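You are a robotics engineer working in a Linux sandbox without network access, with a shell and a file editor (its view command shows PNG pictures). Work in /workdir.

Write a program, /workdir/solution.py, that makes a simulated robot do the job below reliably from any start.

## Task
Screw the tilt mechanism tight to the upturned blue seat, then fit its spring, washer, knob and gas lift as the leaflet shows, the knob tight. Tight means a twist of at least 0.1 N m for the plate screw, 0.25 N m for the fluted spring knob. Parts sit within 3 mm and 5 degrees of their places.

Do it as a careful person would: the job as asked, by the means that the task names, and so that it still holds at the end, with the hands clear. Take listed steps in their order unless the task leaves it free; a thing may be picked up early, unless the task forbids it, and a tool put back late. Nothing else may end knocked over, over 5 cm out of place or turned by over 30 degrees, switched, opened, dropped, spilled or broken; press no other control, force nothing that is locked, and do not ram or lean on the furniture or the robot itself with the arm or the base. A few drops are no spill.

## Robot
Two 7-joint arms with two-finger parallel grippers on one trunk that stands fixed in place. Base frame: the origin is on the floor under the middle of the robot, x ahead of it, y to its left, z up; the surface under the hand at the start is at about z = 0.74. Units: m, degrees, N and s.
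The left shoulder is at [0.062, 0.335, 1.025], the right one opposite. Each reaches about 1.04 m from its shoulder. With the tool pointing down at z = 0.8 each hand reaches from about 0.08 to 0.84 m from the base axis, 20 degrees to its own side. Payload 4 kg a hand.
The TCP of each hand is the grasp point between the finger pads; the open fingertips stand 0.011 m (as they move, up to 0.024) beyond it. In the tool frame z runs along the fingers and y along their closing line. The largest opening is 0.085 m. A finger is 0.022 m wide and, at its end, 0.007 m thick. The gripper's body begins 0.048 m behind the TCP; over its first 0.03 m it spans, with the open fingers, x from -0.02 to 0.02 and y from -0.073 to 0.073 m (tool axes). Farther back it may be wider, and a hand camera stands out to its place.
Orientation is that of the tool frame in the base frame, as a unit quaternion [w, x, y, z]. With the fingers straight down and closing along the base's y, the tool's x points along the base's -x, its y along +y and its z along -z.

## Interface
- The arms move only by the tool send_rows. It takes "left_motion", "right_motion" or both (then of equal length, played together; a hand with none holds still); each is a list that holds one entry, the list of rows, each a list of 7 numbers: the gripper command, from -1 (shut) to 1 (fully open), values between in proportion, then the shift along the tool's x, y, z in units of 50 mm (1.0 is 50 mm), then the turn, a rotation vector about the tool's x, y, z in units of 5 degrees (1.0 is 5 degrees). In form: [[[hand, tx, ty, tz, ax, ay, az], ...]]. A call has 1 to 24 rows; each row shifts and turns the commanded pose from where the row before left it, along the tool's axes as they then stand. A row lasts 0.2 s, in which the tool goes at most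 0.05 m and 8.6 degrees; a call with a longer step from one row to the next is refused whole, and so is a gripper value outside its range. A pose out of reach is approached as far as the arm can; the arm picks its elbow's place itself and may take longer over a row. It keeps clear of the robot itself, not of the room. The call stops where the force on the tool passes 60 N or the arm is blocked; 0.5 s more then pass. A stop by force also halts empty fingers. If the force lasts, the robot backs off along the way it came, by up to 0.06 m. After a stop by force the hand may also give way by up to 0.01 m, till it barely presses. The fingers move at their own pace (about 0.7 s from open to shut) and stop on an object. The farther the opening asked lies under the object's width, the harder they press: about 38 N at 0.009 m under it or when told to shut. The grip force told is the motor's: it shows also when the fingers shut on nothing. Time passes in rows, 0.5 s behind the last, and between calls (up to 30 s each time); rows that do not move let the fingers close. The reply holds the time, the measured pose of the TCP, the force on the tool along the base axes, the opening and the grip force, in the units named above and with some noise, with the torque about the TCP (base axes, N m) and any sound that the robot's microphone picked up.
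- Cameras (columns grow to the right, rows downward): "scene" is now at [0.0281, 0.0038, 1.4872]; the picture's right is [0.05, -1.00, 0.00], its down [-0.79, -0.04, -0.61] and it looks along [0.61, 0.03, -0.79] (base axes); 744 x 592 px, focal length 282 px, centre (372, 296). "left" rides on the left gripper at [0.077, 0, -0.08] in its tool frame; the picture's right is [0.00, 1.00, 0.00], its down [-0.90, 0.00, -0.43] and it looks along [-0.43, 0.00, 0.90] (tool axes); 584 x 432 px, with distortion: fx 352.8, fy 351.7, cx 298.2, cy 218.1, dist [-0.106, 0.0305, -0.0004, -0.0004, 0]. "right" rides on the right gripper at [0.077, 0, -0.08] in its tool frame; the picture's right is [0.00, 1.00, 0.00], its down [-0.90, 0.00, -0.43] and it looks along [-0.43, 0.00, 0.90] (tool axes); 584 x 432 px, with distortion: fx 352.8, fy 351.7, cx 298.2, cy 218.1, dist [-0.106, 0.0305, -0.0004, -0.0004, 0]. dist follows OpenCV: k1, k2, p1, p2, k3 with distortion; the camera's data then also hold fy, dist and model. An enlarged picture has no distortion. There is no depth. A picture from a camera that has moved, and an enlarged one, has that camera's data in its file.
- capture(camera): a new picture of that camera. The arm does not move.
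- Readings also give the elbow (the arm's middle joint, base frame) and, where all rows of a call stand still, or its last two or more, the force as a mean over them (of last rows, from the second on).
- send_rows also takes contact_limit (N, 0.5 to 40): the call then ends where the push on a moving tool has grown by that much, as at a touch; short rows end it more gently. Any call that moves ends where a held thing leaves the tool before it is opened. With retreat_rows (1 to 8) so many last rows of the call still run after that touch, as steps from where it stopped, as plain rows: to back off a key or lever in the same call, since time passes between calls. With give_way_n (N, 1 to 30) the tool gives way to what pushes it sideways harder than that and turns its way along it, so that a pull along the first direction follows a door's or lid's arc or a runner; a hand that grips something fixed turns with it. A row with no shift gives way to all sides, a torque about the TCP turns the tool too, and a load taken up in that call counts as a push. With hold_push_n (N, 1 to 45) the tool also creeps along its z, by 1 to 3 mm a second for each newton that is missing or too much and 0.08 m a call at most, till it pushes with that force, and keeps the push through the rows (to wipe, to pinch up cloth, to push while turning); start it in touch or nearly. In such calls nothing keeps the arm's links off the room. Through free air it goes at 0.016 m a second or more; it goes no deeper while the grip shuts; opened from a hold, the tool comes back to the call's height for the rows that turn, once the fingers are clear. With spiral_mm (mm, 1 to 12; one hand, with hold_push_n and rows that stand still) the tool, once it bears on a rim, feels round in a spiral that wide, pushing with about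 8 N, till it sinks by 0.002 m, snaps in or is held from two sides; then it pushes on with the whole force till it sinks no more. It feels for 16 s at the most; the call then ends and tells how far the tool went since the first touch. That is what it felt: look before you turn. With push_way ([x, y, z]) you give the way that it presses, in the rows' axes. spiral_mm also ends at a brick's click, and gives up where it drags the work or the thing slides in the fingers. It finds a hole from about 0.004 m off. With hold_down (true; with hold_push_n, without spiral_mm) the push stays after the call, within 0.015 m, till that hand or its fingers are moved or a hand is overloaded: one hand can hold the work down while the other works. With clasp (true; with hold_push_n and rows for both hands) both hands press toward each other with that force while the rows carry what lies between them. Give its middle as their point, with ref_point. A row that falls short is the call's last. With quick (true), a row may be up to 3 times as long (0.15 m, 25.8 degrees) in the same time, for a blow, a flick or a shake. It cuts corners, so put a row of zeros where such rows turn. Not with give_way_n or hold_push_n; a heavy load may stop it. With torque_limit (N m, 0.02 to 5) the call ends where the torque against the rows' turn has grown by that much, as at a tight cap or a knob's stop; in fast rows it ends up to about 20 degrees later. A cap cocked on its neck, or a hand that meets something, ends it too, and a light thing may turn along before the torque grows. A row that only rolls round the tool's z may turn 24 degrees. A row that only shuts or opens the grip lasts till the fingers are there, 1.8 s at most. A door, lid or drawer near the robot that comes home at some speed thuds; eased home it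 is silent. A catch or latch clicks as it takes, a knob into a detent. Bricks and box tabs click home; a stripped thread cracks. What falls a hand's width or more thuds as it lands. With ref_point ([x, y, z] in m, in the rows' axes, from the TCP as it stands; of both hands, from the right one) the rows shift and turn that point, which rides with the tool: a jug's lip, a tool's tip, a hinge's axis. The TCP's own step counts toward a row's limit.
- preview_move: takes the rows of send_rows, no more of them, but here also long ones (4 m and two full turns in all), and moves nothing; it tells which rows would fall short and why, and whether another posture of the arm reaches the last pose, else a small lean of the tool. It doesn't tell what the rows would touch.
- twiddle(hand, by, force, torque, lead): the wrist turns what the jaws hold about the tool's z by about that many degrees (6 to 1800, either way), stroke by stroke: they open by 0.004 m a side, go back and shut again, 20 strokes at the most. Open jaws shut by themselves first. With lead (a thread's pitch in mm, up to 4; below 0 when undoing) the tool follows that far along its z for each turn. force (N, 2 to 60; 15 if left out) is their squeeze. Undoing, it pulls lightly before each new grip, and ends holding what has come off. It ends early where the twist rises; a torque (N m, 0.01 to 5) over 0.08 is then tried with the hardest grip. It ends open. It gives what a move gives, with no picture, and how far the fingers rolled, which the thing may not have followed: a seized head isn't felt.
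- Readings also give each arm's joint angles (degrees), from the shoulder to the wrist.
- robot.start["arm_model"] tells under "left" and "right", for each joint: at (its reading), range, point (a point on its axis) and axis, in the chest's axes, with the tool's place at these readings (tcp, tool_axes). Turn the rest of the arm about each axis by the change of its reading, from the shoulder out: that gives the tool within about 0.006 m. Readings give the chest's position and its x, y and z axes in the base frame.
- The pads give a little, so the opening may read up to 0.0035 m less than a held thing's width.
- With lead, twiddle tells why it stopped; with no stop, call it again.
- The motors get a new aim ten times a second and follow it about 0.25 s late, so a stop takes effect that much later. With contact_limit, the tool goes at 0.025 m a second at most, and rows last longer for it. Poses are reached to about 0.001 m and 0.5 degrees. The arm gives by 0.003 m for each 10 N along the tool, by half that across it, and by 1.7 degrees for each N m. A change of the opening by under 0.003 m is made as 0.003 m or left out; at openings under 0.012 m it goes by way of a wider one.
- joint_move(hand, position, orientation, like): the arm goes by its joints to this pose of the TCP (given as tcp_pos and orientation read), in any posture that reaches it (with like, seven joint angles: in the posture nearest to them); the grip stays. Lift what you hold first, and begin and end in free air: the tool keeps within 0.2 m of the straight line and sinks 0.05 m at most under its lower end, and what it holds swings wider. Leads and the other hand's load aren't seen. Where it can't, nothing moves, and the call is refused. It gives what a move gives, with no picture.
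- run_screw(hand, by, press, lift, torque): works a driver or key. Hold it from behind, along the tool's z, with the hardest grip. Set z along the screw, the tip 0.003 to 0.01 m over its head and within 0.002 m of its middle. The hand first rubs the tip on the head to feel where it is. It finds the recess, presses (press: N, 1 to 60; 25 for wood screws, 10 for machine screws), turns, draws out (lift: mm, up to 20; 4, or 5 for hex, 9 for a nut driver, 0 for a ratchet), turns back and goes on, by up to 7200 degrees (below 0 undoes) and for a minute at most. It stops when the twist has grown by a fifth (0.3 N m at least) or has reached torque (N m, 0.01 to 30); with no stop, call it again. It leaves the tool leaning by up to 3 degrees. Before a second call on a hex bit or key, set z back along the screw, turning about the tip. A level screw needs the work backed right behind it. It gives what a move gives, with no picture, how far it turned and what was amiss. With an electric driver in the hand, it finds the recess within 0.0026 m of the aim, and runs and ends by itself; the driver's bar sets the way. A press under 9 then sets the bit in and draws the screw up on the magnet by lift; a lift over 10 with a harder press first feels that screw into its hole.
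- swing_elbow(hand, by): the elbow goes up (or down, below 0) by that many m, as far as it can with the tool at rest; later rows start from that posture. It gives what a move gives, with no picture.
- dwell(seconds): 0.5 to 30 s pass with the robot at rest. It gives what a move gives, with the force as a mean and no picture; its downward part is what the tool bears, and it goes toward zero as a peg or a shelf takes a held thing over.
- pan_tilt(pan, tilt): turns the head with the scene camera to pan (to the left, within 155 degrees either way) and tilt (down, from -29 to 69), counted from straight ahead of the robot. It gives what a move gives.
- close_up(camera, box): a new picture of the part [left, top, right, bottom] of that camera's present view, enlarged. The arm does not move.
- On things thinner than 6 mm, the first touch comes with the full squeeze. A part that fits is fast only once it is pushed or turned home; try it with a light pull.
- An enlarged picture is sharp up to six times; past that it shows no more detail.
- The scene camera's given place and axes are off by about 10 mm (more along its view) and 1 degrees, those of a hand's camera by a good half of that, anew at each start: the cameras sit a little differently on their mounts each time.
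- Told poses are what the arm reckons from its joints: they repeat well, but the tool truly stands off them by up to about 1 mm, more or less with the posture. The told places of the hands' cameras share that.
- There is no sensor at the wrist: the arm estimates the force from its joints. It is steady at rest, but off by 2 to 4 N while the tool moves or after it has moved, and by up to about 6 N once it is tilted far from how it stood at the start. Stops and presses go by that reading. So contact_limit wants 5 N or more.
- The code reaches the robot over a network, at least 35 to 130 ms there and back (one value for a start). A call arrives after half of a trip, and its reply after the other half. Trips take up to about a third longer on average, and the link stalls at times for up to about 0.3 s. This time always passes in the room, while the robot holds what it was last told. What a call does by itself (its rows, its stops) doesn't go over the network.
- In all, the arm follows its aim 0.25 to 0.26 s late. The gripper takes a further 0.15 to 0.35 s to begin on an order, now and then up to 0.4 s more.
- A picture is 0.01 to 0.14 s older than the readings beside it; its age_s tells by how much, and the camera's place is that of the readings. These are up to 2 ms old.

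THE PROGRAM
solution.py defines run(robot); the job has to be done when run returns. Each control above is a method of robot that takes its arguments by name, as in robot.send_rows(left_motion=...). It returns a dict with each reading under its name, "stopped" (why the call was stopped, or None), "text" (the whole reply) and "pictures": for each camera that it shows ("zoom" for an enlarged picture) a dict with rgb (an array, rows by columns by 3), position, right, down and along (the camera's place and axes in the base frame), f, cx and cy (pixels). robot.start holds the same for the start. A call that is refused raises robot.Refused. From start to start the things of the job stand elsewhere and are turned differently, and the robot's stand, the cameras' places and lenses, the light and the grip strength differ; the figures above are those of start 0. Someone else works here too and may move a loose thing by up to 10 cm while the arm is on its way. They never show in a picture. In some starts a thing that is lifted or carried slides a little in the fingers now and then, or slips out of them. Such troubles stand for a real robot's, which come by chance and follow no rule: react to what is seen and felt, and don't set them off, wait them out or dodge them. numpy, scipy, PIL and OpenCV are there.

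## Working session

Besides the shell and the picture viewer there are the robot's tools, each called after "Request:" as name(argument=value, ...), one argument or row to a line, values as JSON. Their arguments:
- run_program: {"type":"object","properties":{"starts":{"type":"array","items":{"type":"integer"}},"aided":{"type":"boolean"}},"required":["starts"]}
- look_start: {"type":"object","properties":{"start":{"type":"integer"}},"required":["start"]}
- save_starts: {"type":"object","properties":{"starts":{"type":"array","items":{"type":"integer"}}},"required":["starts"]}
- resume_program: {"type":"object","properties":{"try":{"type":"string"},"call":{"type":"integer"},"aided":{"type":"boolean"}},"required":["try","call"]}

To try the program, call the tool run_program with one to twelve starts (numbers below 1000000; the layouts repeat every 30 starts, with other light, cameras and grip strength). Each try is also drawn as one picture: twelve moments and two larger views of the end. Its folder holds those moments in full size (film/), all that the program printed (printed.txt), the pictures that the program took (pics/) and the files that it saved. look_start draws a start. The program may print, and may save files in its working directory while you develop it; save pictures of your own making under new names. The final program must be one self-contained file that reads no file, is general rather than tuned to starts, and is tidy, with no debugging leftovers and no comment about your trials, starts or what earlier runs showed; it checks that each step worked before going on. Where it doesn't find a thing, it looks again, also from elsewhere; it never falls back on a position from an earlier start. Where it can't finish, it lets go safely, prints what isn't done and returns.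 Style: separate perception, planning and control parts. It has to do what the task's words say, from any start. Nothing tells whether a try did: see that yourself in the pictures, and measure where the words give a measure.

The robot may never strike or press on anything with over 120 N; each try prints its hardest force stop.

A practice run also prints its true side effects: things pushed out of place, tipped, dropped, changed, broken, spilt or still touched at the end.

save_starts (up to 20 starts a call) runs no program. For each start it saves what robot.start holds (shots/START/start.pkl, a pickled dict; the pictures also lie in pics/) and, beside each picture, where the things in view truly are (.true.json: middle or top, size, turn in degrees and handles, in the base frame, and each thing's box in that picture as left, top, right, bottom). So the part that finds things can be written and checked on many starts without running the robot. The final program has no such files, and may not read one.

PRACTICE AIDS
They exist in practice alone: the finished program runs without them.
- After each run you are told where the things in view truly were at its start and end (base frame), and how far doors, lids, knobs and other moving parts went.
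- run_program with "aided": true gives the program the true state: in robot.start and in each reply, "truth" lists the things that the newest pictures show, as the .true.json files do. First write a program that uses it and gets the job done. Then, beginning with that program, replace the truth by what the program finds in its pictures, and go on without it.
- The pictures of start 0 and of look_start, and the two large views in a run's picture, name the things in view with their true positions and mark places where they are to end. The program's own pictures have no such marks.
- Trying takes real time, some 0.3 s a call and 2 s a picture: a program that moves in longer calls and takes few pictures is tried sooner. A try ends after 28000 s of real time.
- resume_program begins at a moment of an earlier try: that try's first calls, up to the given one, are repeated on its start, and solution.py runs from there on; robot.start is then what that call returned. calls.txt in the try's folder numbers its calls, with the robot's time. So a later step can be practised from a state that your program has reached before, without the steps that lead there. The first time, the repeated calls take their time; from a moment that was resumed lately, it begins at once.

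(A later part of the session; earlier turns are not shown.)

```bash
cd /workdir && ls && wc -l src/* && cat build.sh && cat src/c2_world.py
```

```text
__pycache__
build.sh
dev
old
pics
runs
shots
solution.py
src
start0
tab.py
   221 src/a1_geometry.py
    31 src/a2_shapes.py
   254 src/b1_view.py
    44 src/b2_calibrate.py
   203 src/b3_models.py
   284 src/b4_find.py
    93 src/c1_kin.py
   211 src/c2_world.py
   181 src/c3_grips.py
   177 src/d_control.py
   290 src/e_worker.py
   510 src/f_job.py
  2499 total
#!/bin/bash
# usage: build.sh [extra files...]
cd /workdir; cat src/[a-z]*.py "$@" > solution.py; python3 -m py_compile solution.py && wc -l solution.py


class World:
    """The things that have been found, and what stands round them."""

    def __init__(self):
        self.things = []
        self.fixtures = block(250, 1400, -1200, 1200, 0, TABLE / MM)

    def add(self, kind, pose):
        self.things.append(Thing(kind, pose))
        return self.things[-1]

    def surround(self, thing):
        self.fixtures = joined(self.fixtures, moved(SURROUNDINGS[thing.kind], thing.pose))

    def all(self, kind):
        return [thing for thing in self.things if thing.kind is kind]

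    def obstacles(self, *ignored):
        return joined(self.fixtures, *(t.shape for t in self.things if t not in ignored))

    def screens(self, decoys=True):
        """What is known and might be mistaken for a small part."""
        parts = [moved(DECOYS, thing.pose) for thing in self.all(MECHANISM) if decoys]
        parts += [thing.shape for thing in self.things if (thing.sure or thing.fitted)
                  and (thing.kind in LOOSE_PARTS or decoys and thing.kind in HOLDERS)]
        return grown(joined(*parts), 1.5 * MM if decoys else 0.5 * MM)

    def shift_work(self, change):
        """Moves the seat and all that is fitted to it."""
        for thing in self.things:
            if thing.fitted:
                thing.pose = change @ thing.pose

    def ground(self, points):
        """The height of whatever a small thing would rest on."""
        firm = (SEAT, MECHANISM, PARTS_BOARD)
        return height_at(self.obstacles(*(t for t in self.things if t.kind not in firm)), points)

    def free_spots(self, thing, count=3):
        """Level places round the parts board with nothing near them, the roomiest first."""
        board = self.all(PARTS_BOARD)[0].pose
        spots = board(grid(np.array([0.015, -0.07, 0]), 0.075, 0.15, 0.015).reshape(-1, 3))
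        spots[:, 2] = self.ground(spots)
        rim = spots[:, None] + np.array(circle(thing.kind.radius + 0.02, 0, 12))
        spots = spots[np.ptp(self.ground(rim), axis=1) < MM]
        space = sum(np.minimum(distance(self.obstacles(thing), spots + height * UP), height)
                    for height in (0.03, 0.06, 0.1))
        chosen = []
        for spot in spots[np.argsort(0.05 * norm(spots - board.p) - space)]:
            if len(chosen) < count and all(norm(spot - other) > 0.05 for other in chosen):
                chosen.append(spot)
        return chosen


@functools.cache
def hand_cloud(opening):
    """Points on the hand in the tool frame, each with the gap that it should keep."""
    pads, links = finger_shapes(opening)
    parts = [(pads, 4, 0.0), (links, 8, 2.0), (HAND_BODY[1:2], 25, 10.0),
             (np.delete(HAND_BODY, 1, 0), 14, 6.0)]
    return np.vstack([np.insert(skin(shape, spacing * MM), 3, gap * MM, 1)
                      for shape, spacing, gap in parts])


def laden_cloud(opening, kind=None, held=None):
    """The hand's points together with those of what it holds."""
    cloud = hand_cloud(round(opening, 3))
    return cloud if kind is None else np.vstack([cloud, np.insert(held(kind.skin), 3, 0, 1)])


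def room(obstacles, cloud, pose):
    """The gap that a cloud has to spare at the pose, up to 30 mm."""
    points = pose(cloud[:, :3])
    extent = np.einsum("nij,nj->ni", np.abs(obstacles[:, 3:12].reshape(-1, 3, 3)),
                       obstacles[:, 12:15]) + 0.04
    near = ((obstacles[:, :3] + extent > points.min(0))
            & (obstacles[:, :3] - extent < points.max(0))).all(1)
    return min(float((distance(obstacles[near], points) - cloud[:, 3]).min()), 0.03)


def in_sight(camera, points):
    """Whether the points lie well within a hand camera's picture."""
    local = camera.inverse()(points)
    return (np.abs(local[:, :2]) < local[:, 2:] * [0.68, 0.5]).all()


def between(poses, spacing, degrees):
    """Poses along straight moves through the given ones, those included."""
    yield poses[0]
    for a, b in zip(poses, poses[1:]):
        count = int((np.array(a.gap(b)) / (spacing, degrees)).max()) + 1
        yield from (a.toward(b, (k + 1) / count) for k in range(count))


def twist(a, b):
    """The turn about the vertical that brings the axes of a nearest to those of b."""
    change = b.R @ a.R.T
    return bearing([change[0, 0] + change[1, 1], change[1, 0] - change[0, 1]])


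def straightened(tool):
    """The same tool pose with the fingers straight down."""
    return Pose(tool.p, tool_axes(twist(Pose(R=tool_axes(0, 0)), tool), 0))


def sweep(points, a, b, degrees):
    """Poses along the points that go from a's axes to b's by that turn about the vertical."""
    lengths = np.r_[0, np.cumsum(norm(np.diff(points, axis=0)) + 1e-6)]
    corners = lengths / lengths[-1]
    shares = np.unique(np.r_[corners, np.linspace(0, 1, int(abs(degrees) / 40) + 2)].round(4))
    unturned = Pose(b.p, turn(UP, -degrees) @ b.R)
    return [Pose([np.interp(share, corners, coordinate) for coordinate in np.transpose(points)],
                 turn(UP, share * degrees) @ a.toward(unturned, share).R) for share in shares]


def routes(obstacles, cloud, start, goal):
    """Ways from start to goal that rise, cross as low as is clear and come down."""
    short = twist(start, goal)
    turns = [short] + [short - 360 * np.sign(short)] * int(abs(short) > 60)
    near = norm(start.p - goal.p) < 0.07 and abs(short) < 20
    heights = min(start.p[2], goal.p[2]) + np.arange(0, 0.45, 0.02)
    for degrees, clearance in itertools.product(turns, [0.004] if near else [0.022, 0.009]):
        for z, back in itertools.product(heights, (None, 0.0, 0.035)):
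            points = [level(pose.p, max(pose.p[2], z)) for pose in (start, goal)]
            if back is not None:
                x = min(start.p[0], goal.p[0]) - back
                points[1:1] = [np.array([x, *point[1:]]) for point in points]
            crossing = sweep(points, start, goal, degrees)
            if all(room(obstacles, cloud, pose) >= clearance for pose in between(crossing, 0.02, 8)):
                yield crossing + [goal]
                break


class Reach:
    """What one arm can do."""

    ENOUGH = 7.0

    def __init__(self, kinematics):
        self.kinematics = kinematics

    def strain(self, pose):
        """Nought where the arm reaches easily, 1 at the ends of its range."""
        stretch = self.kinematics.stretch(pose)
        return max((stretch - 0.62) / 0.1, (0.36 - stretch) / 0.1, 0.0)

    def follows(self, posture, poses):
        return self.kinematics.follow(posture, poses)[1][0] > self.ENOUGH

    def posture_for(self, poses, near=None):
        """A posture at the first pose from which the arm can go through them all, or None."""
        if max(self.strain(pose) for pose in poses) > 1:
            return None
        postures = self.kinematics.postures(poses[0])
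        postures = postures[self.kinematics.comfort(postures) > self.ENOUGH]
        if len(postures) == 0:
            return None
        comfort = self.kinematics.follow(postures, poses)[1]
        change = 0 if near is None else np.degrees(np.abs(postures - near).max(1))
        best = np.argmax(np.minimum(comfort, 25) - change / 40 - 100 * (comfort <= self.ENOUGH))
        return postures[best] if comfort[best] > self.ENOUGH else None

    def attains(self, pose, rise):
        """Whether the arm can come from high up to over the pose, and down to it."""
        return self.posture_for([self.transit(pose), pose.shifted(rise * UP), pose]) is not None

    def toward(self, point):
        return bearing(point - self.kinematics.shoulder)

    def transit(self, pose):
        """The same axes high over everything, where the arm may change its posture."""
        wrist = self.kinematics.shoulder + 0.42 * heading(self.toward(pose.p))
        return Pose(level(wrist + self.kinematics.hand_length * pose.axis, 1.11), pose.R)

    def glimpses(self, obstacles, cloud, mount, carried, points, tool):
        """Two tool poses near the given one from which the points are seen past what is carried."""
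        away = -unit(level(tool.R @ mount.p, 0))
        options = itertools.product((0, 0.015, 0.03, 0.045, 0.06, -0.02, -0.04, -0.06),
                                    (0, 0.015, 0.03, 0.05),
                                    ((20, -20), (12, -12), (35, 5), (-35, -5), (32, -32),
                                     (46, -46), (75, 42), (-75, -42)))
        for back, up, sides in sorted(options, key=lambda o: abs(o[0]) + 1.2 * o[1]
                                      + MM * norm(np.subtract(o[2], (20, -20)))):
            poses = [tool.shifted(back * away + up * UP + side * MM * tool.R[:, 1]) for side in sides]
            if all(in_sight(pose @ mount, points) and self.strain(pose) < 1
                   and room(obstacles, cloud, pose) > 0.003
                   and not hidden(joined(obstacles, moved(carried, pose)), points, pose(mount.p)).any()
                   for pose in poses):
                return poses
        return []

    def stands(self, obstacles, screens, cloud, mount, point, size, least, offsets, pitches):
        """Tool poses from which the camera sees the point, at offsets (sideways, back) in m."""
        options = itertools.product(enumerate(pitches), (0, 30, -30, 60, -60, 100, -100, 180),
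                                    (0.0, 0.03, 0.06, 0.1))
        for (_, pitch), yaw, more in sorted(
                options, key=lambda o: o[0][0] * 0.6 + abs(o[1]) / 50 + o[2] / 0.035):
            yaw += self.toward(point) + 180 * (pitches[0] < 0)
            axes = tool_axes(yaw, pitch)
            middle = Pose(point - axes @ mount(UP * (least + more)), axes)
            poses = [middle.shifted(side * axes[:, 1] + back * heading(yaw)) for side, back in offsets]
            eyes = [(pose @ mount).p for pose in poses]
            if (max(self.strain(pose) for pose in poses) < 1
                    and all(room(obstacles, cloud, pose) > 0.012 for pose in between(poses, 0.03, 9))
                    and not any(hidden(screens, point[None] + size * unit(eye - point), eye)[0]
                                for eye in eyes)
                    and self.posture_for(poses) is not None):
                return poses
        raise Failure("there is no place to look from")
```

```bash
cd /workdir && cat src/c1_kin.py src/c3_grips.py src/d_control.py
```

```text
# ======================================================================================
# Planning
# ======================================================================================

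JOINT_FREEDOM = np.array([1, 1, 0.15, 1, 1, 1, 1])


class Kinematics:
    """The joint model of one arm; every method works on a batch of postures (radians)."""

    def __init__(self, model, chest):
        self.points = chest(model["point"])
        self.axes = unit(np.array(model["axis"]) @ chest.R.T)
        self.home = np.radians(model["at"])
        self.low, self.high = np.radians(model["range"]).T
        self.tool = chest @ Pose(model["tcp"], spin(rotvec(np.array(model["tool_axes"]).T)))
        self.shoulder = self.points[1]
        self.hand_length = norm(self.tool.p - self.points[5])
        self.skew = np.cross(np.eye(3)[None], self.axes[:, None])

    def stretch(self, pose):
        """How far the wrist is from the shoulder with the tool at the pose."""
        return norm(pose.p - self.hand_length * pose.axis - self.shoulder)

    def forward(self, q):
        """Tool positions, tool axes, Jacobians and joint positions."""
        R = np.tile(np.eye(3), (len(q), 1, 1))
        t = np.zeros((len(q), 3))
        joints, axes = [], []
        for point, axis, K, a in zip(self.points, self.axes, self.skew, (q - self.home).T):
            joints.append(R @ point + t)
            axes.append(R @ axis)
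            a = a[:, None, None]
            R = R @ (np.eye(3) + np.sin(a) * K + (1 - np.cos(a)) * (K @ K))
            t = joints[-1] - R @ point
        p = R @ self.tool.p + t
        joints, axes = np.stack(joints, 1), np.stack(axes, 1)
        jacobian = np.concatenate([np.cross(axes, p[:, None] - joints), axes], 2)
        return p, R @ self.tool.R, jacobian.transpose(0, 2, 1), joints

    def step(self, q, p, R, damping=1e-4, freedom=1.0):
        """One least-motion step toward the poses; also the error that stood before it."""
        now_p, now_R, J, _ = self.forward(q)
        error = np.concatenate([p - now_p, rotvec(R @ now_R.transpose(0, 2, 1))], 1)
        Jt = (J * freedom).transpose(0, 2, 1)
        dq = (Jt @ np.linalg.solve(J @ Jt + damping * np.eye(6), error[..., None]))[..., 0]
        dq /= np.maximum(1.0, np.abs(dq).max(1) / 0.5)[:, None]
        return q + dq, norm(error)

    def postures(self, pose, count=48):
        """Postures within the joints' ranges that put the tool at the pose."""
        rng = np.random.default_rng(0)
        q = rng.uniform(self.low, self.high, (count, 7))
        q[:, 0] *= 0.5
        q[:, 1] = rng.uniform(0.0, 1.1, count)
        q[:, 2] *= 0.45
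        for _ in range(30):
            q, error = self.step(q, pose.p, pose.R[None], 1e-3)
            q = wrap(q, 2 * np.pi)
            q[:, 3] = np.clip(q[:, 3], self.low[3], self.high[3] + 0.1)
        return q[(error < 2e-3) & (self.margin(q) > 0)]

    def margin(self, q):
        """Degrees left to the nearest end of a joint's range, a straight elbow being one."""
        room = np.degrees(np.minimum(q - self.low, self.high - q))
        room[:, 3] = np.minimum(room[:, 3], (np.degrees(q[:, 3]) - 6) / 1.5)
        return room.min(1)

    def comfort(self, q):
        """The margin, lessened where the elbow hangs low or swings in toward the trunk."""
        elbow = self.forward(q)[3][:, 3] - self.shoulder
        inward = -elbow[:, 1] * np.sign(self.shoulder[1])
        trunk = np.hypot(np.maximum(0.335 - inward, 0), np.maximum(elbow[:, 0], 0))
        return np.minimum.reduce([self.margin(q), (elbow[:, 2] - 0.08) * 150,
                                  (trunk - 0.17) * 200, (elbow[:, 0] + 0.2) * 150])

    def follow(self, q, poses):
        """Postures after straight moves through the poses, and the least comfort on the way."""
        least = self.comfort(q)
        for a, b in zip(poses, poses[1:]):
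            distance, degrees = a.gap(b)
            count = int(max(distance / 0.03, degrees / 6)) + 1
            for share in np.arange(1, count + 1) / count:
                pose = a.toward(b, share)
                before = q
                for _ in range(3):
                    q, error = self.step(q, pose.p, pose.R[None], freedom=JOINT_FREEDOM)
                whirl = np.degrees(np.abs(q - before).max(1))
                least = np.minimum.reduce([least, self.comfort(q), 50 - whirl,
                                           np.where(error < 2e-3, 90, -90)])
        return q, least



# ---- Grips, and how to take a round thing from one pose to another ----

class Grip:
    """A way to hold a thing: the tool's pose in its frame, and the point that the pads pinch."""

    def __init__(self, pivot, axes, inset, width, aside=0.0, play=10.0, cost=0.0):
        self.pivot, self.cost = np.array(pivot, float) * MM, cost
        self.width, self.opening = width * MM, min((width + play) * MM, WIDEST)
        pinch = np.array([aside * MM, 0, pad_rear(self.width) + PAD_LENGTH - inset * MM])
        self.tool = Pose(self.pivot - axes @ pinch, axes)


MECHANISM_GRIPS = [Grip([0, -15, 13], tool_axes(-90, pitch), 4.5, 58, play=18, cost=pitch / 60)
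                   for pitch in (12, 19, 26)]
DRIVER_GRIP = Grip([0, 0, 132], tool_axes(0, 45), 16, 42, play=28)
LIFT_GRIP = Grip([0, 0, 131], tool_axes(0, 45), 12, 49, play=30)


@functools.cache
def fitting_grips(kind):
    """Grips that leave the foot free to go into a hole or over the stud."""
    pitches = [0] + [sign * pitch for pitch in (15, 27, 35, 41, 47, 53) for sign in (1, -1)]
    if kind is SCREW:
        return [Grip([0, 0, 21.6], tool_axes(0, pitch), 3.0, 11, aside, play, cost + 0.1 * bool(aside))
                for pitch in pitches if pitch >= -15
                for aside in (0, 7.5, -7.5) for play, cost in ((10, 0), (5, 0.5))]
    height, inset = {SPRING: (31, 10), WASHER: (3.5, 2.6), KNOB: (30, 11)}[kind]
    return [Grip([0, 0, height], tool_axes(0, pitch), inset, kind.width / MM, aside, 14, abs(aside) / 20)
            for pitch in pitches for aside in ((0, 7, -7) if kind is WASHER else (0,))]


@functools.cache
def loose_grips(kind):
    """Grips that serve to lay a thing down somewhere else."""
    pitches = [sign * pitch for pitch in (45, 60, 75, 90, 110, 135, 160) for sign in (1, -1)]
    if kind is not SCREW:
        return [Grip(kind.middle / MM + (kind is KNOB) * 8 * UP, tool_axes(0, pitch),
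                     2.6 if kind is WASHER else 8, kind.width / MM, 0, 14) for pitch in pitches]
    sideways = [Grip([0, 0, height], turn(X, skew) @ tool_axes(0, pitch), inset, width, aside, play,
                     cost + abs(skew) / 15)
                for height, inset, width in ((21.6, 3.2, 11), (10, 2.2, 6)) for pitch in pitches
                for aside in (0, 7.5, -7.5) for play, cost in ((10, 0), (5, 0.5))
                for skew in ((0, 20, -20) if abs(pitch) in (75, 90) else (0,))]
    lengthwise = [Grip([0, 0, 12], turn(X, roll) @ tool_axes(yaw + skew, 0), 3.4, 24.5, aside, 7,
                       1.5 + abs(skew) / 15 + abs(aside) / 10)
                  for roll in (81, 100, 62) for yaw in (0, 180) for skew in (0, 16, -16)
                  for aside in (0, 6, -6, 8.5, -8.5)]
    return lengthwise + [grip for grip in sideways if room(
        kind.shape, laden_cloud(grip.opening), grip.tool) > MM and (grip.width > 0.01 or room(
            kind.shape, laden_cloud(grip.width + 3 * MM), grip.tool) > 0)]


def turned_round(pose, step=15):
    """A round thing's pose at all turns about its axis, starting with its y level."""
    side = np.cross(UP, pose.axis) if 3 < pose.tilt < 177 else np.cross(pose.axis, X)
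    side = unit(side)
    axes = np.column_stack([np.cross(side, pose.axis), side, pose.axis])
    return [Pose(pose.p, axes @ turn(UP, a)) for a in range(0, 360, step)]


def alike(thing):
    """The poses that a round thing may be taken to have; some are the same either way up."""
    poses = [thing.pose]
    if thing.kind in (SPRING, WASHER):
        poses.append(thing.pose.turned(turn(thing.pose.R[:, 0], 180), thing.middle))
    return poses


def hand_poses(reach, obstacles, grip, poses, count):
    """The best few (cost, tool pose) for a grip on a thing at any of the poses."""
    axes = np.array([pose.R for pose in poses]) @ grip.tool.R
    leans, rolls = np.degrees([np.arccos(np.clip(-axes[:, 2, 2], -1, 1)),
                               np.arcsin(np.clip(np.abs(axes[:, 2, 1]), 0, 1))])
    options = []
    for k in np.flatnonzero((leans < 63) & (rolls < 35)):
        tool = poses[k] @ grip.tool
        strain = reach.strain(tool)
        if strain < 1:
            options.append((grip.cost / 2 + (leans[k] / 45) ** 2 + (rolls[k] / 15) ** 2 + strain ** 2,
                            tool))
    cloud, found = laden_cloud(grip.opening), []
    for cost, tool in sorted(options, key=lambda option: option[0]):
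        spare = room(obstacles, cloud, tool.shifted(1.2 * MM * UP))
        if spare > 0 and all(room(obstacles, cloud, tool.shifted(z * UP)) > 0 for z in (0.012, 0.035)):
            found.append((cost + 1.5 / (1 + spare / MM), tool))
            if len(found) == count:
                break
    return found


Transfer = collections.namedtuple("Transfer", "cost side thing grip take leave")


def plan_transfer(reaches, world, things, grips, goals, rise, limit=np.inf):
    """The cheapest way to take one of the things to one of the goals, or None.

    rise is how far over the goal the thing has to arrive. Grips that have failed cost more.
    """
    leaves, options = {}, []
    for (side, reach), thing in itertools.product(reaches.items(), things):
        obstacles = world.obstacles(thing)
        poses = [pose for start in alike(thing) for pose in turned_round(start)]
        for grip in grips:
            takes = hand_poses(reach, obstacles, grip, poses, 4)
            if takes and (side, grip) not in leaves:
                leaves[side, grip] = hand_poses(reach, obstacles, grip, goals, 6)
            doubt = 0.4 * len(thing.failed) + 1.5 * thing.failed.count(grip)
            options += [Transfer(doubt + first + second + abs(twist(take, leave)) / 300,
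                                 side, thing, grip, take, leave)
                        for first, take in takes for second, leave in leaves[side, grip]]
    attains = functools.cache(lambda side, pose, rise: reaches[side].attains(pose, rise))
    for option in sorted(options, key=lambda option: option.cost):
        if (option.cost < limit and attains(option.side, option.take, 0.035)
                and attains(option.side, option.leave, rise)):
            return option
    return None


def resting_poses(reach, world, thing):
    """Poses at free spots from which a thing is easily taken up again."""
    kind, poses = thing.kind, []
    tilt = 90 if kind is not SCREW else np.clip(thing.pose.tilt - 55, 81, None)
    for spot in world.free_spots(thing):
        if kind is not SCREW and thing.pose.tilt < 120:
            poses += turned_round(Pose(spot))
            continue
        for yaw in (0, 35, -35):
            pose = leaning(kind, spot, turn(UP, reach.toward(spot) + 180 + yaw) @ turn(Y, tilt) @ UP)
            poses += turned_round(pose.shifted((spot[2] + MM - pose(kind.skin)[:, 2].min()) * UP))
    return poses


def plan_fitting(reaches, world, things, goal, rise):
    """The next move toward having one of the things at the goal, and whether it ends there.

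    A thing that cannot go there directly is first laid down where it can be taken better.
    """
    kind = things[0].kind
    direct = plan_transfer(reaches, world, things, fitting_grips(kind), turned_round(goal), rise)
    if direct and direct.cost < 4.5 + direct.thing.moves:
        return direct, True
    plans = [plan_transfer(reaches, world, [thing], loose_grips(kind) + fitting_grips(kind),
                           resting_poses(reaches["right"], world, thing), 0.012)
             for thing in things if thing.moves <= min(other.moves for other in things) + 1]
    if any(plans):
        return min(filter(None, plans), key=lambda plan: plan.cost + plan.thing.moves), False
    if direct:
        return direct, True
    raise Failure(f"no way was found to take the {kind.name}")


def plan_turn(reach, obstacles, grip, poses, rise, wishes=()):
    """The easiest tool pose for a grip on a thing at any of the poses that meets most wishes."""
    best = None
    for _, tool in hand_poses(reach, obstacles, grip, poses, 14):
        if reach.attains(tool, rise):
            met = [bool(wish(tool)) for wish in wishes]
            if all(met):
                return tool
            if best is None or met > best[0]:
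                best = met, tool
    if best is None:
        raise Failure("the place is out of reach")
    return best[1]


def plan_stroke(reaches, obstacles, knob):
    """The arm, the grip and the tool poses of a long clockwise stroke round the knob's axis."""
    for pitch, span in ((0, 150), (-12, 120), (-20, 120), (12, 90), (-28, 90), (20, 60), (-36, 60)):
        grip = Grip([0, 0, 30], tool_axes(0, pitch), 11, 53, play=15)
        strokes = [(side, [Pose(knob, turn(UP, first - a)) @ grip.tool for a in range(0, span + 1, 30)])
                   for side in reaches for first in range(0, 360, 20)]
        strokes.sort(key=lambda stroke: max(map(reaches[stroke[0]].strain, stroke[1])))
        for side, poses in strokes:
            if (max(map(reaches[side].strain, poses)) < 0.9
                    and all(room(obstacles, laden_cloud(grip.opening), pose) > 0 for pose in poses)
                    and reaches[side].posture_for([poses[0].shifted(0.04 * UP), *poses]) is not None):
                return side, grip, poses
    raise Failure("the knob is out of reach")


# ======================================================================================
# Control
# ======================================================================================

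ROW_SHIFT, ROW_TURN, MOST_ROWS = 0.05, 5.0, 24
HAND_PICTURE = dict(f=352.0, centre=np.array([298.0, 218.0]), size=np.array([584, 432]))


class Link:
    """The robot together with its newest readings."""

    def __init__(self, robot):
        self.robot = robot
        self.readings = robot.start

    def call(self, control, **arguments):
        try:
            reply = getattr(self.robot, control)(**arguments)
        except self.robot.Refused as refusal:
            raise Failure(f"{control} was refused: {refusal}") from refusal
        if "left_tcp_pos" in reply:
            self.readings = reply
        return reply

    def close_up(self, camera, box):
        return self.call("close_up", camera=camera, box=[int(v) for v in box])["pictures"]["zoom"]

    def overview(self, corners):
        """The scene camera's view of the space between the corners."""
        picture = self.call("capture", camera="scene")["pictures"]["scene"]
        view = View(picture, camera_pose(picture))
        uv = view.project(corners).clip(0, view.size)
        picture = self.close_up("scene", np.r_[uv.min(0), uv.max(0)])
        return View(picture, camera_pose(picture))


class Arm:
    """One arm with its jaws and its camera."""

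    def __init__(self, link, side, model):
        self.link, self.side = link, side
        chest = Pose(link.readings["chest position"], np.array(link.readings["chest axes"]).T)
        self.kinematics = Kinematics(model, chest)
        self.asked = self.opening
        self.mount = MOUNT

    def read(self, name):
        return np.array(self.link.readings[f"{self.side}_{name}"], float)

    @property
    def pose(self):
        axes = Rotation.from_quat(np.roll(self.read("orientation"), -1)).as_matrix()
        return Pose(self.read("tcp_pos"), axes)

    @property
    def posture(self):
        return np.radians(self.read("joint angles"))[None]

    @property
    def opening(self):
        return float(self.read("opening"))

    @property
    def force(self):
        return self.read("contact_force")

    # ---- Moving ----

    def row(self, step=Pose()):
        jaws = float(np.clip(2 * self.asked / WIDEST - 1, -1, 1))
        return [jaws, *(step.p / ROW_SHIFT).tolist(),
                *(np.degrees(rotvec(step.R)) / ROW_TURN).tolist()]

    def rows(self, poses, pace):
        """Rows along straight lines through the poses, at a share of the top speed."""
        rows, start = [], self.pose
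        for goal in poses:
            distance, degrees = start.gap(goal)
            count = int(max(distance / 0.048, degrees / 8.2) / pace) + 1
            marks = [start.toward(goal, k / count) for k in range(count + 1)]
            rows += [self.row(a.inverse() @ b) for a, b in zip(marks, marks[1:])]
            start = goal
        return rows

    def send(self, rows, **options):
        for first in range(0, len(rows), MOST_ROWS):
            motion = {f"{self.side}_motion": [rows[first:first + MOST_ROWS]]}
            reply = self.link.call("send_rows", **motion, **options)
            if reply["stopped"]:
                break
        return reply

    def move(self, *poses, pace=0.8, within=2 * MM, **options):
        """Goes through the poses and ends at rest on the last."""
        for _ in range(3):
            stop = self.send(self.rows(poses, pace) + [self.row()], **options)["stopped"]
            if stop:
                raise Failure(f"the {self.side} arm was stopped: {stop}")
            poses = poses[-1:]
            distance, degrees = self.pose.gap(poses[0])
            if distance < within and degrees < max(0.5, within / MM):
                return
            if distance > 0.03 or degrees > 10:
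                break
        if distance > max(within, 2 * MM) or degrees > 2:
            raise Failure(f"the {self.side} arm fell short by {distance / MM:.0f} mm")

    def can_follow(self, poses):
        """Whether the robot itself finds straight moves through the poses within reach."""
        marks = [self.pose, *poses][:MOST_ROWS + 1]
        rows = [self.row(a.inverse() @ b) for a, b in zip(marks, marks[1:])]
        try:
            reply = self.link.call("preview_move", **{f"{self.side}_motion": [rows]})
        except Failure:
            return False
        return "would fall short" not in str(reply)

    def shift(self, offset, **options):
        self.move(self.pose.shifted(offset), **options)

    def feel(self, offset, limit=6.0, speed=0.01):
        """Creeps by the offset; tells whether a touch ended it."""
        rows = self.rows([self.pose.shifted(offset)], speed * 0.2 / 0.048)
        return bool(self.send(rows, contact_limit=limit)["stopped"])

    def press(self, force, seconds, way=-UP, **options):
        """Pushes with that force along a way given in base axes."""
        return self.send([self.row()] * max(1, round(seconds / 0.2)), hold_push_n=force,
                         push_way=(self.pose.R.T @ way).tolist(), **options)

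    def jaws(self, opening):
        self.asked = float(np.clip(opening, 0.0, WIDEST))
        self.send([self.row()])
        return self.opening

    def swing_to(self, pose, posture):
        """Changes the arm's posture; tells whether the robot found a way to do so."""
        quaternion = np.roll(Rotation.from_matrix(pose.R).as_quat(), 1)
        try:
            reply = self.link.call("joint_move", hand=self.side, position=pose.p.tolist(),
                                   orientation=quaternion.tolist(), like=np.degrees(posture).tolist())
        except Failure:
            return False
        if reply["stopped"]:
            raise Failure(f"the {self.side} arm was stopped: {reply['stopped']}")
        return True

    # ---- Looking ----

    def calibrate(self):
        """Finds where the camera sits from pictures of the pads at known openings."""
        pictures, openings = [], []
        for opening, box in PAD_PICTURES:
            if abs(opening - self.opening) > 2 * MM:
                self.jaws(opening)
            pictures.append(self.link.close_up(self.side, box))
            openings.append(self.opening)
        mount, share = find_mount(pictures, openings)
        if share > 0.55:
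            self.mount = mount
        return share > 0.55

    def look(self, point=None, half=0.05):
        """A view of the surroundings of the point, or all that the camera sees."""
        size = HAND_PICTURE["size"]
        middle, reach = size / 2, size / 2
        if point is not None:
            local = (self.pose @ self.mount).inverse()(point)
            scale = HAND_PICTURE["f"] / max(local[2], 0.03)
            reach = size / 2 * np.clip(2 * scale * half / size[1], 1 / 6, 1)
            middle = np.clip(HAND_PICTURE["centre"] + scale * local[:2], reach, size - reach)
        picture = self.link.close_up(self.side, np.r_[middle - reach, middle + reach].round())
        tool = Pose(self.pose.p, camera_pose(picture).R @ MOUNT.R.T)
        fingers = grown(joined(*finger_shapes(self.opening)), 0.5 * MM)
        return View(picture, tool @ self.mount).without(moved(fingers, tool))
```

```bash
cd /workdir && cat src/e_worker.py
```

```text
class Worker:
    """An arm that knows the world: it travels, looks at things, takes them and puts them down."""

    HOPS = [radius * MM * heading(a) for radius, step in ((0, 360), (1.7, 60), (3.2, 30))
            for a in range(0, 360, step)]

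    def __init__(self, arm, world):
        self.arm, self.world = arm, world
        self.reach = Reach(arm.kinematics)
        self.load = self.grip = self.held = self.source = self.home = None
        self.parked = False

    @property
    def obstacles(self):
        return self.world.obstacles(self.load)

    @property
    def cloud(self):
        return laden_cloud(self.arm.opening, self.load and self.load.kind, self.held)

    @property
    def holding(self):
        return (self.load is not None
                and abs(self.arm.opening - self.grip.width) < 4.2 * MM + 0.08 * self.grip.width)

    # ---- Travelling ----

    def travel(self, goal, then=()):
        """Goes round all obstacles to the goal, in a posture that suits the poses to follow."""
        self.parked = False
        if self._go(goal, then):
            return
        for poses, upright in itertools.product((then, then[:1], ()), (False, True)):
            high = self.reach.transit(straightened(goal) if upright else goal)
            postures = (self.reach.posture_for([high, *route, *poses], self.arm.posture)
                        for route in routes(self.obstacles, self.cloud, high, goal))
            posture = next((posture for posture in postures if posture is not None), None)
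            if posture is not None:
                self._rise(upright)
                if self.arm.swing_to(high, posture) and self._go(goal, (), strict=False):
                    return
        raise Failure(f"the {self.arm.side} arm finds no way")

    def _go(self, goal, then, strict=True):
        arm, pace = self.arm, 0.6 if self.load else 0.85
        for route in routes(self.obstacles, self.cloud, arm.pose, goal):
            easy = not strict or self.reach.follows(arm.posture, [arm.pose, *route, *then])
            if easy and arm.can_follow(route) and (not then or arm.can_follow([*route, *then])):
                for leg in (route[:1], route[1:-1], route[-1:]):
                    if any(np.array(arm.pose.gap(leg[-1])) > (MM, 0.5)):
                        arm.move(*leg, pace=pace)
                return True
        return False

    def _rise(self, upright):
        pose = self.arm.pose
        goals = [self.reach.transit(pose), Pose(level(pose.p, 1.1), pose.R),
                 self.reach.transit(straightened(pose))]
        if upright and self._go(goals[-1], (), strict=False) or pose.p[2] > 1.09:
            return
        if not any(self._go(goal, (), strict=False) for goal in goals):
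            for _ in range(3):
                pose = self.arm.pose
                self.arm.send(self.arm.rows([Pose(level(pose.p, 1.1), pose.R)], 0.5), contact_limit=20)
            if self.arm.pose.p[2] < 1.03:
                raise Failure(f"the {self.arm.side} arm cannot rise")

    def spread(self, opening):
        """Sets the empty jaws, rising first where they lack the room for it."""
        pose, before = self.arm.pose, self.arm.opening
        if abs(opening - before) < 3 * MM:
            return
        clouds = [laden_cloud(width) for width in np.linspace(before, opening, 5)[1:]]
        for rise in np.arange(0, 0.3, 0.02) if opening > before else [0]:
            if all(room(self.obstacles, cloud, pose.shifted(rise * UP)) > 0.012 for cloud in clouds):
                break
        if rise:
            self.travel(pose.shifted(rise * UP))
        self.arm.jaws(opening)

    def park(self):
        if not self.parked:
            side = np.sign(self.arm.kinematics.shoulder[1])
            self.travel(Pose([0.40, 0.47 * side, 1.14], tool_axes(180, -10)))
            self.parked = True

    # ---- Looking ----

    def survey(self, point, distance, offsets, shots, pitches=(-25, -10, -40, 5), subject=None):
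        """Views from a few stands round a point; shots lists the (point, half) to take at each."""
        if not self.load:
            self.spread(WIDEST)
        poses = self.reach.stands(self.obstacles, self.world.obstacles(self.load, subject), self.cloud,
                                  self.arm.mount, point, 0.025 if subject else 0.01, distance, offsets, pitches)
        self.travel(poses[0], poses[1:])
        return self._shoot(poses, shots)

    def _shoot(self, poses, shots):
        views = []
        for pose in poses:
            if self.arm.pose.gap(pose)[0] > 2 * MM:
                self.arm.move(pose, pace=0.6)
            views += [self.arm.look(*shot) for shot in shots]
        return views

    def _glimpses(self, point, radius, tool):
        carried = joined(*finger_shapes(self.arm.opening), self._burden)
        points = point + np.array(circle(radius, 1.5 * MM, 6))
        return self.reach.glimpses(self.obstacles, self.cloud, self.arm.mount, carried, points, tool)

    @property
    def _burden(self):
        return moved(grown(self.load.kind.shape, MM), self.held)

    def glimpse(self, point, radius, tool, then=()):
        """Two views of a place from near a tool pose, with the fingers and their load left out."""
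        poses = self._glimpses(point, radius, tool)
        self.travel([*poses, tool][0], [*poses[1:], tool, *then])
        views = self._shoot(poses, [(point, radius + 0.022)])
        return [view.without(moved(self._burden, pose)) for view, pose in zip(views, poses)]

    def side_for(self, foot, mouth, radius):
        """The tool pose that has the load's foot at a place, from a side that shows the mouth."""
        rise = (mouth[2] + 0.016 - foot[2]) * UP

        def direct(tool):
            return any(self.reach.follows(self.arm.posture, [self.arm.pose, *route, tool])
                       for route in routes(self.obstacles, self.cloud, self.arm.pose, tool.shifted(rise)))

        return plan_turn(self.reach, self.obstacles, self.grip, turned_round(Pose(foot)), rise[2] + 0.012,
                         [lambda tool: self._glimpses(mouth, radius, tool.shifted(rise)), direct])

    def check_load(self):
        """Looks how the load now sits in the fingers."""
        kind, tool = self.load.kind, self.arm.pose
        if not self.holding:
            raise Failure(f"the {kind.name} has left the fingers")
        pose = tool @ self.held
        middle = level([0, 0], min(self.grip.pivot[2], kind.length) / 2)
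        view = self.arm.look(pose(middle), middle[2] + kind.width / 2 + 0.008)
        pose, merit = find_held(view, kind, pose, self.grip.pivot)
        if merit > 0.2:
            self.held = tool.inverse() @ pose

    # ---- Taking and leaving ----

    def take(self, thing, grip, tool):
        """Closes in from where the hand stands, and grips."""
        arm = self.arm
        thing.sure = False
        thing.failed.append(grip)
        self.grip = grip
        arm.jaws(grip.opening)
        way = tool.p - arm.pose.p
        if norm(way) > 0.03:
            arm.move(tool.shifted(-0.025 * unit(way)), pace=0.4)
        arm.move(tool.shifted(-0.012 * unit(way)), pace=0.3, within=0.5 * MM)
        if arm.feel(tool.p - arm.pose.p, 9, 0.02) and arm.pose.gap(tool)[0] > 3 * MM:
            raise Failure(f"something is in the way of the fingers at the {thing.kind.name}")
        arm.jaws(max(grip.width - 0.014, 0))
        self.load, self.source, self.home = thing, arm.pose, (tool @ grip.tool.inverse()).p
        self.held = Pose(arm.pose.inverse()(tool.p) * [1, 0, 1]) @ grip.tool.inverse()
        if not self.holding:
            raise Failure(f"the {thing.kind.name} was missed")

    def tool_for(self, foot):
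        """The tool pose near the present one that has the load upright with its foot there."""
        return Pose(foot, (self.arm.pose @ self.held).levelled().R) @ self.held.inverse()

    @property
    def foot(self):
        return (self.arm.pose @ self.held).p

    def lower(self, z, speed=0.012):
        """Lowers the load's foot to a height, or till it rests; returns the height reached."""
        for limit, share in ((5.0, 1.0), (6.0, 0.5)):
            way = (z - self.foot[2]) * UP
            if way[2] > -MM or not self.arm.feel(way, limit, share * speed):
                break
        if not self.holding:
            raise Failure(f"the {self.load.kind.name} has left the fingers")
        return self.foot[2]

    def insert(self, mouth, depth, enough, hops, speed=0.008):
        """Taps for a way in round the mouth; tells whether the foot went in far enough."""
        clear = mouth[2] + 2.5 * MM
        for hop in hops:
            if self.foot[2] < clear - MM:
                self.arm.shift((clear - self.foot[2]) * UP, pace=0.2)
            self.arm.move(self.tool_for(level(mouth + hop, clear)), pace=0.25, within=0.6 * MM)
            self.arm.feel((mouth[2] - 0.008 - self.foot[2]) * UP, 5.0, 0.004)
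            if self.foot[2] > mouth[2] + 1.2 * MM:
                self.arm.feel((mouth[2] - 0.008 - self.foot[2]) * UP, 5.0, 0.004)
            if self.foot[2] < mouth[2] - 0.005 and self.lower(mouth[2] - depth, speed) < mouth[2] - enough:
                return True
            clear = np.clip(self.foot[2] + 2.0 * MM, clear, mouth[2] + 0.006)
        self.arm.shift((mouth[2] + 0.012 - self.foot[2]) * UP, pace=0.2)
        return False

    def drive(self, head):
        """Presses the driver's bit into a screw's head; tells whether the clutch has clicked."""
        arm = self.arm
        self.travel(self.tool_for(head + 0.012 * UP))
        arm.move(self.tool_for(head + 0.003 * UP), pace=0.25, within=0.5 * MM)
        arm.feel(-0.007 * UP, 5, 0.006)
        heights, clicked = [self.foot[2]], False
        while not clicked and (len(heights) < 4 or heights[-4] - heights[-1] > 0.6 * MM):
            clicked = "click" in arm.press(10, 2)["text"]
            heights.append(self.foot[2])
        eased = arm.pose.turned(turn(UP, 4), self.foot).shifted(0.006 * UP)
        clicked |= "click" in arm.send(arm.rows([eased], 0.2))["text"]
        arm.shift(0.02 * UP, pace=0.2, within=0.012)
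        return clicked

    def wind(self, grip, stroke, travel):
        """Turns the knob stroke by stroke, following it down; tells whether it came to a firm stop."""
        arm, turned, stops = self.arm, 0.0, 0
        self.spread(grip.opening)
        self.travel(stroke[0].shifted(0.04 * UP), stroke)
        self.grip = grip
        while stops < 2 and turned < (travel / KNOB_PITCH + 2) * 360:
            poses = [tool.shifted(-min(turned / 360 * KNOB_PITCH, travel) * UP) for tool in stroke]
            arm.move(poses[0], pace=0.4, within=MM)
            if abs(arm.jaws(grip.width - 0.009) - grip.width) > 0.006:
                break
            stopped = arm.send(arm.rows(poses[1:], 0.15 if stops else 0.7), torque_limit=0.5)["stopped"]
            gained = -twist(poses[0], arm.pose) % 360 if stopped else 30 * (len(poses) - 1)
            turned += gained
            stops = (stops + 1 if gained < 25 else 1) if stopped else 0
            arm.jaws(grip.opening)
            arm.move(*poses[int(gained // 30)::-1], pace=1.0)
        self.release()
        return stops == 2

    def release(self):
        """Opens the jaws and draws the hand off."""
        if self.load:
            self.load.pose = self.arm.pose @ self.held
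        self.load = None
        self.arm.jaws(self.grip.opening)
        tall = self.grip in (DRIVER_GRIP, LIFT_GRIP)
        away = -0.07 * unit(level(self.arm.pose.axis, 0)) + 0.02 * UP if tall else 0.035 * UP
        self.arm.shift(away, pace=0.35, within=5 * MM)

    def set_down(self, tool, marks=None):
        """Carries the load to a tool pose, lowers it till it rests, and lets go.

        With marks, points of the load, it is lifted and lowered till they are in their places.
        """
        goal = tool @ self.held
        self.travel(tool.shifted(0.012 * UP), [tool])
        for rise in [0.012] if marks is None else [0.004] * 8:
            self.arm.move(tool.shifted(rise * UP), pace=0.3, within=0.4 * MM)
            self.lower(goal.p[2] - 0.003, 1.5 * rise)
            if marks is not None:
                misses = ((self.arm.pose @ self.held)(marks) - goal(marks)) * [1, 1, 0]
                if norm(misses).max() < 0.5 * MM:
                    break
                tool = tool.shifted(-0.5 * misses.mean(0))
        self.release()

    def put_back(self):
        """Returns the driver or the gas lift to its holder."""
        kind, depth = self.load.kind, HOLDERS[self.load.kind]
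        self.travel(self.source.shifted((depth + 0.021) * UP), [self.source])
        self.check_load()
        if not self.insert(self.home + depth * UP, depth + 0.003, depth - 0.009, self.HOPS):
            raise Failure(f"the {kind.name} does not go back into its holder")
        self.release()

    def let_go(self):
        """Lowers whatever is held till it rests, and draws the hand off."""
        if self.holding:
            self.lower(TABLE, 0.025)
        if self.load or self.grip and room(self.world.obstacles(), self.cloud, self.arm.pose) < 0.01:
            self.release()

    def recover(self):
        """After a mishap: a tall thing stays in the hand, any other goes back where it lay."""
        try:
            if self.holding:
                self.arm.shift(0.02 * UP, pace=0.3, within=5 * MM)
            if self.holding and self.load.kind not in HOLDERS:
                self.set_down(self.source)
        except Failure as failure:
            print(f"While drawing back: {failure}.")
        if not (self.holding and self.load.kind in HOLDERS):
            self.let_go()
```

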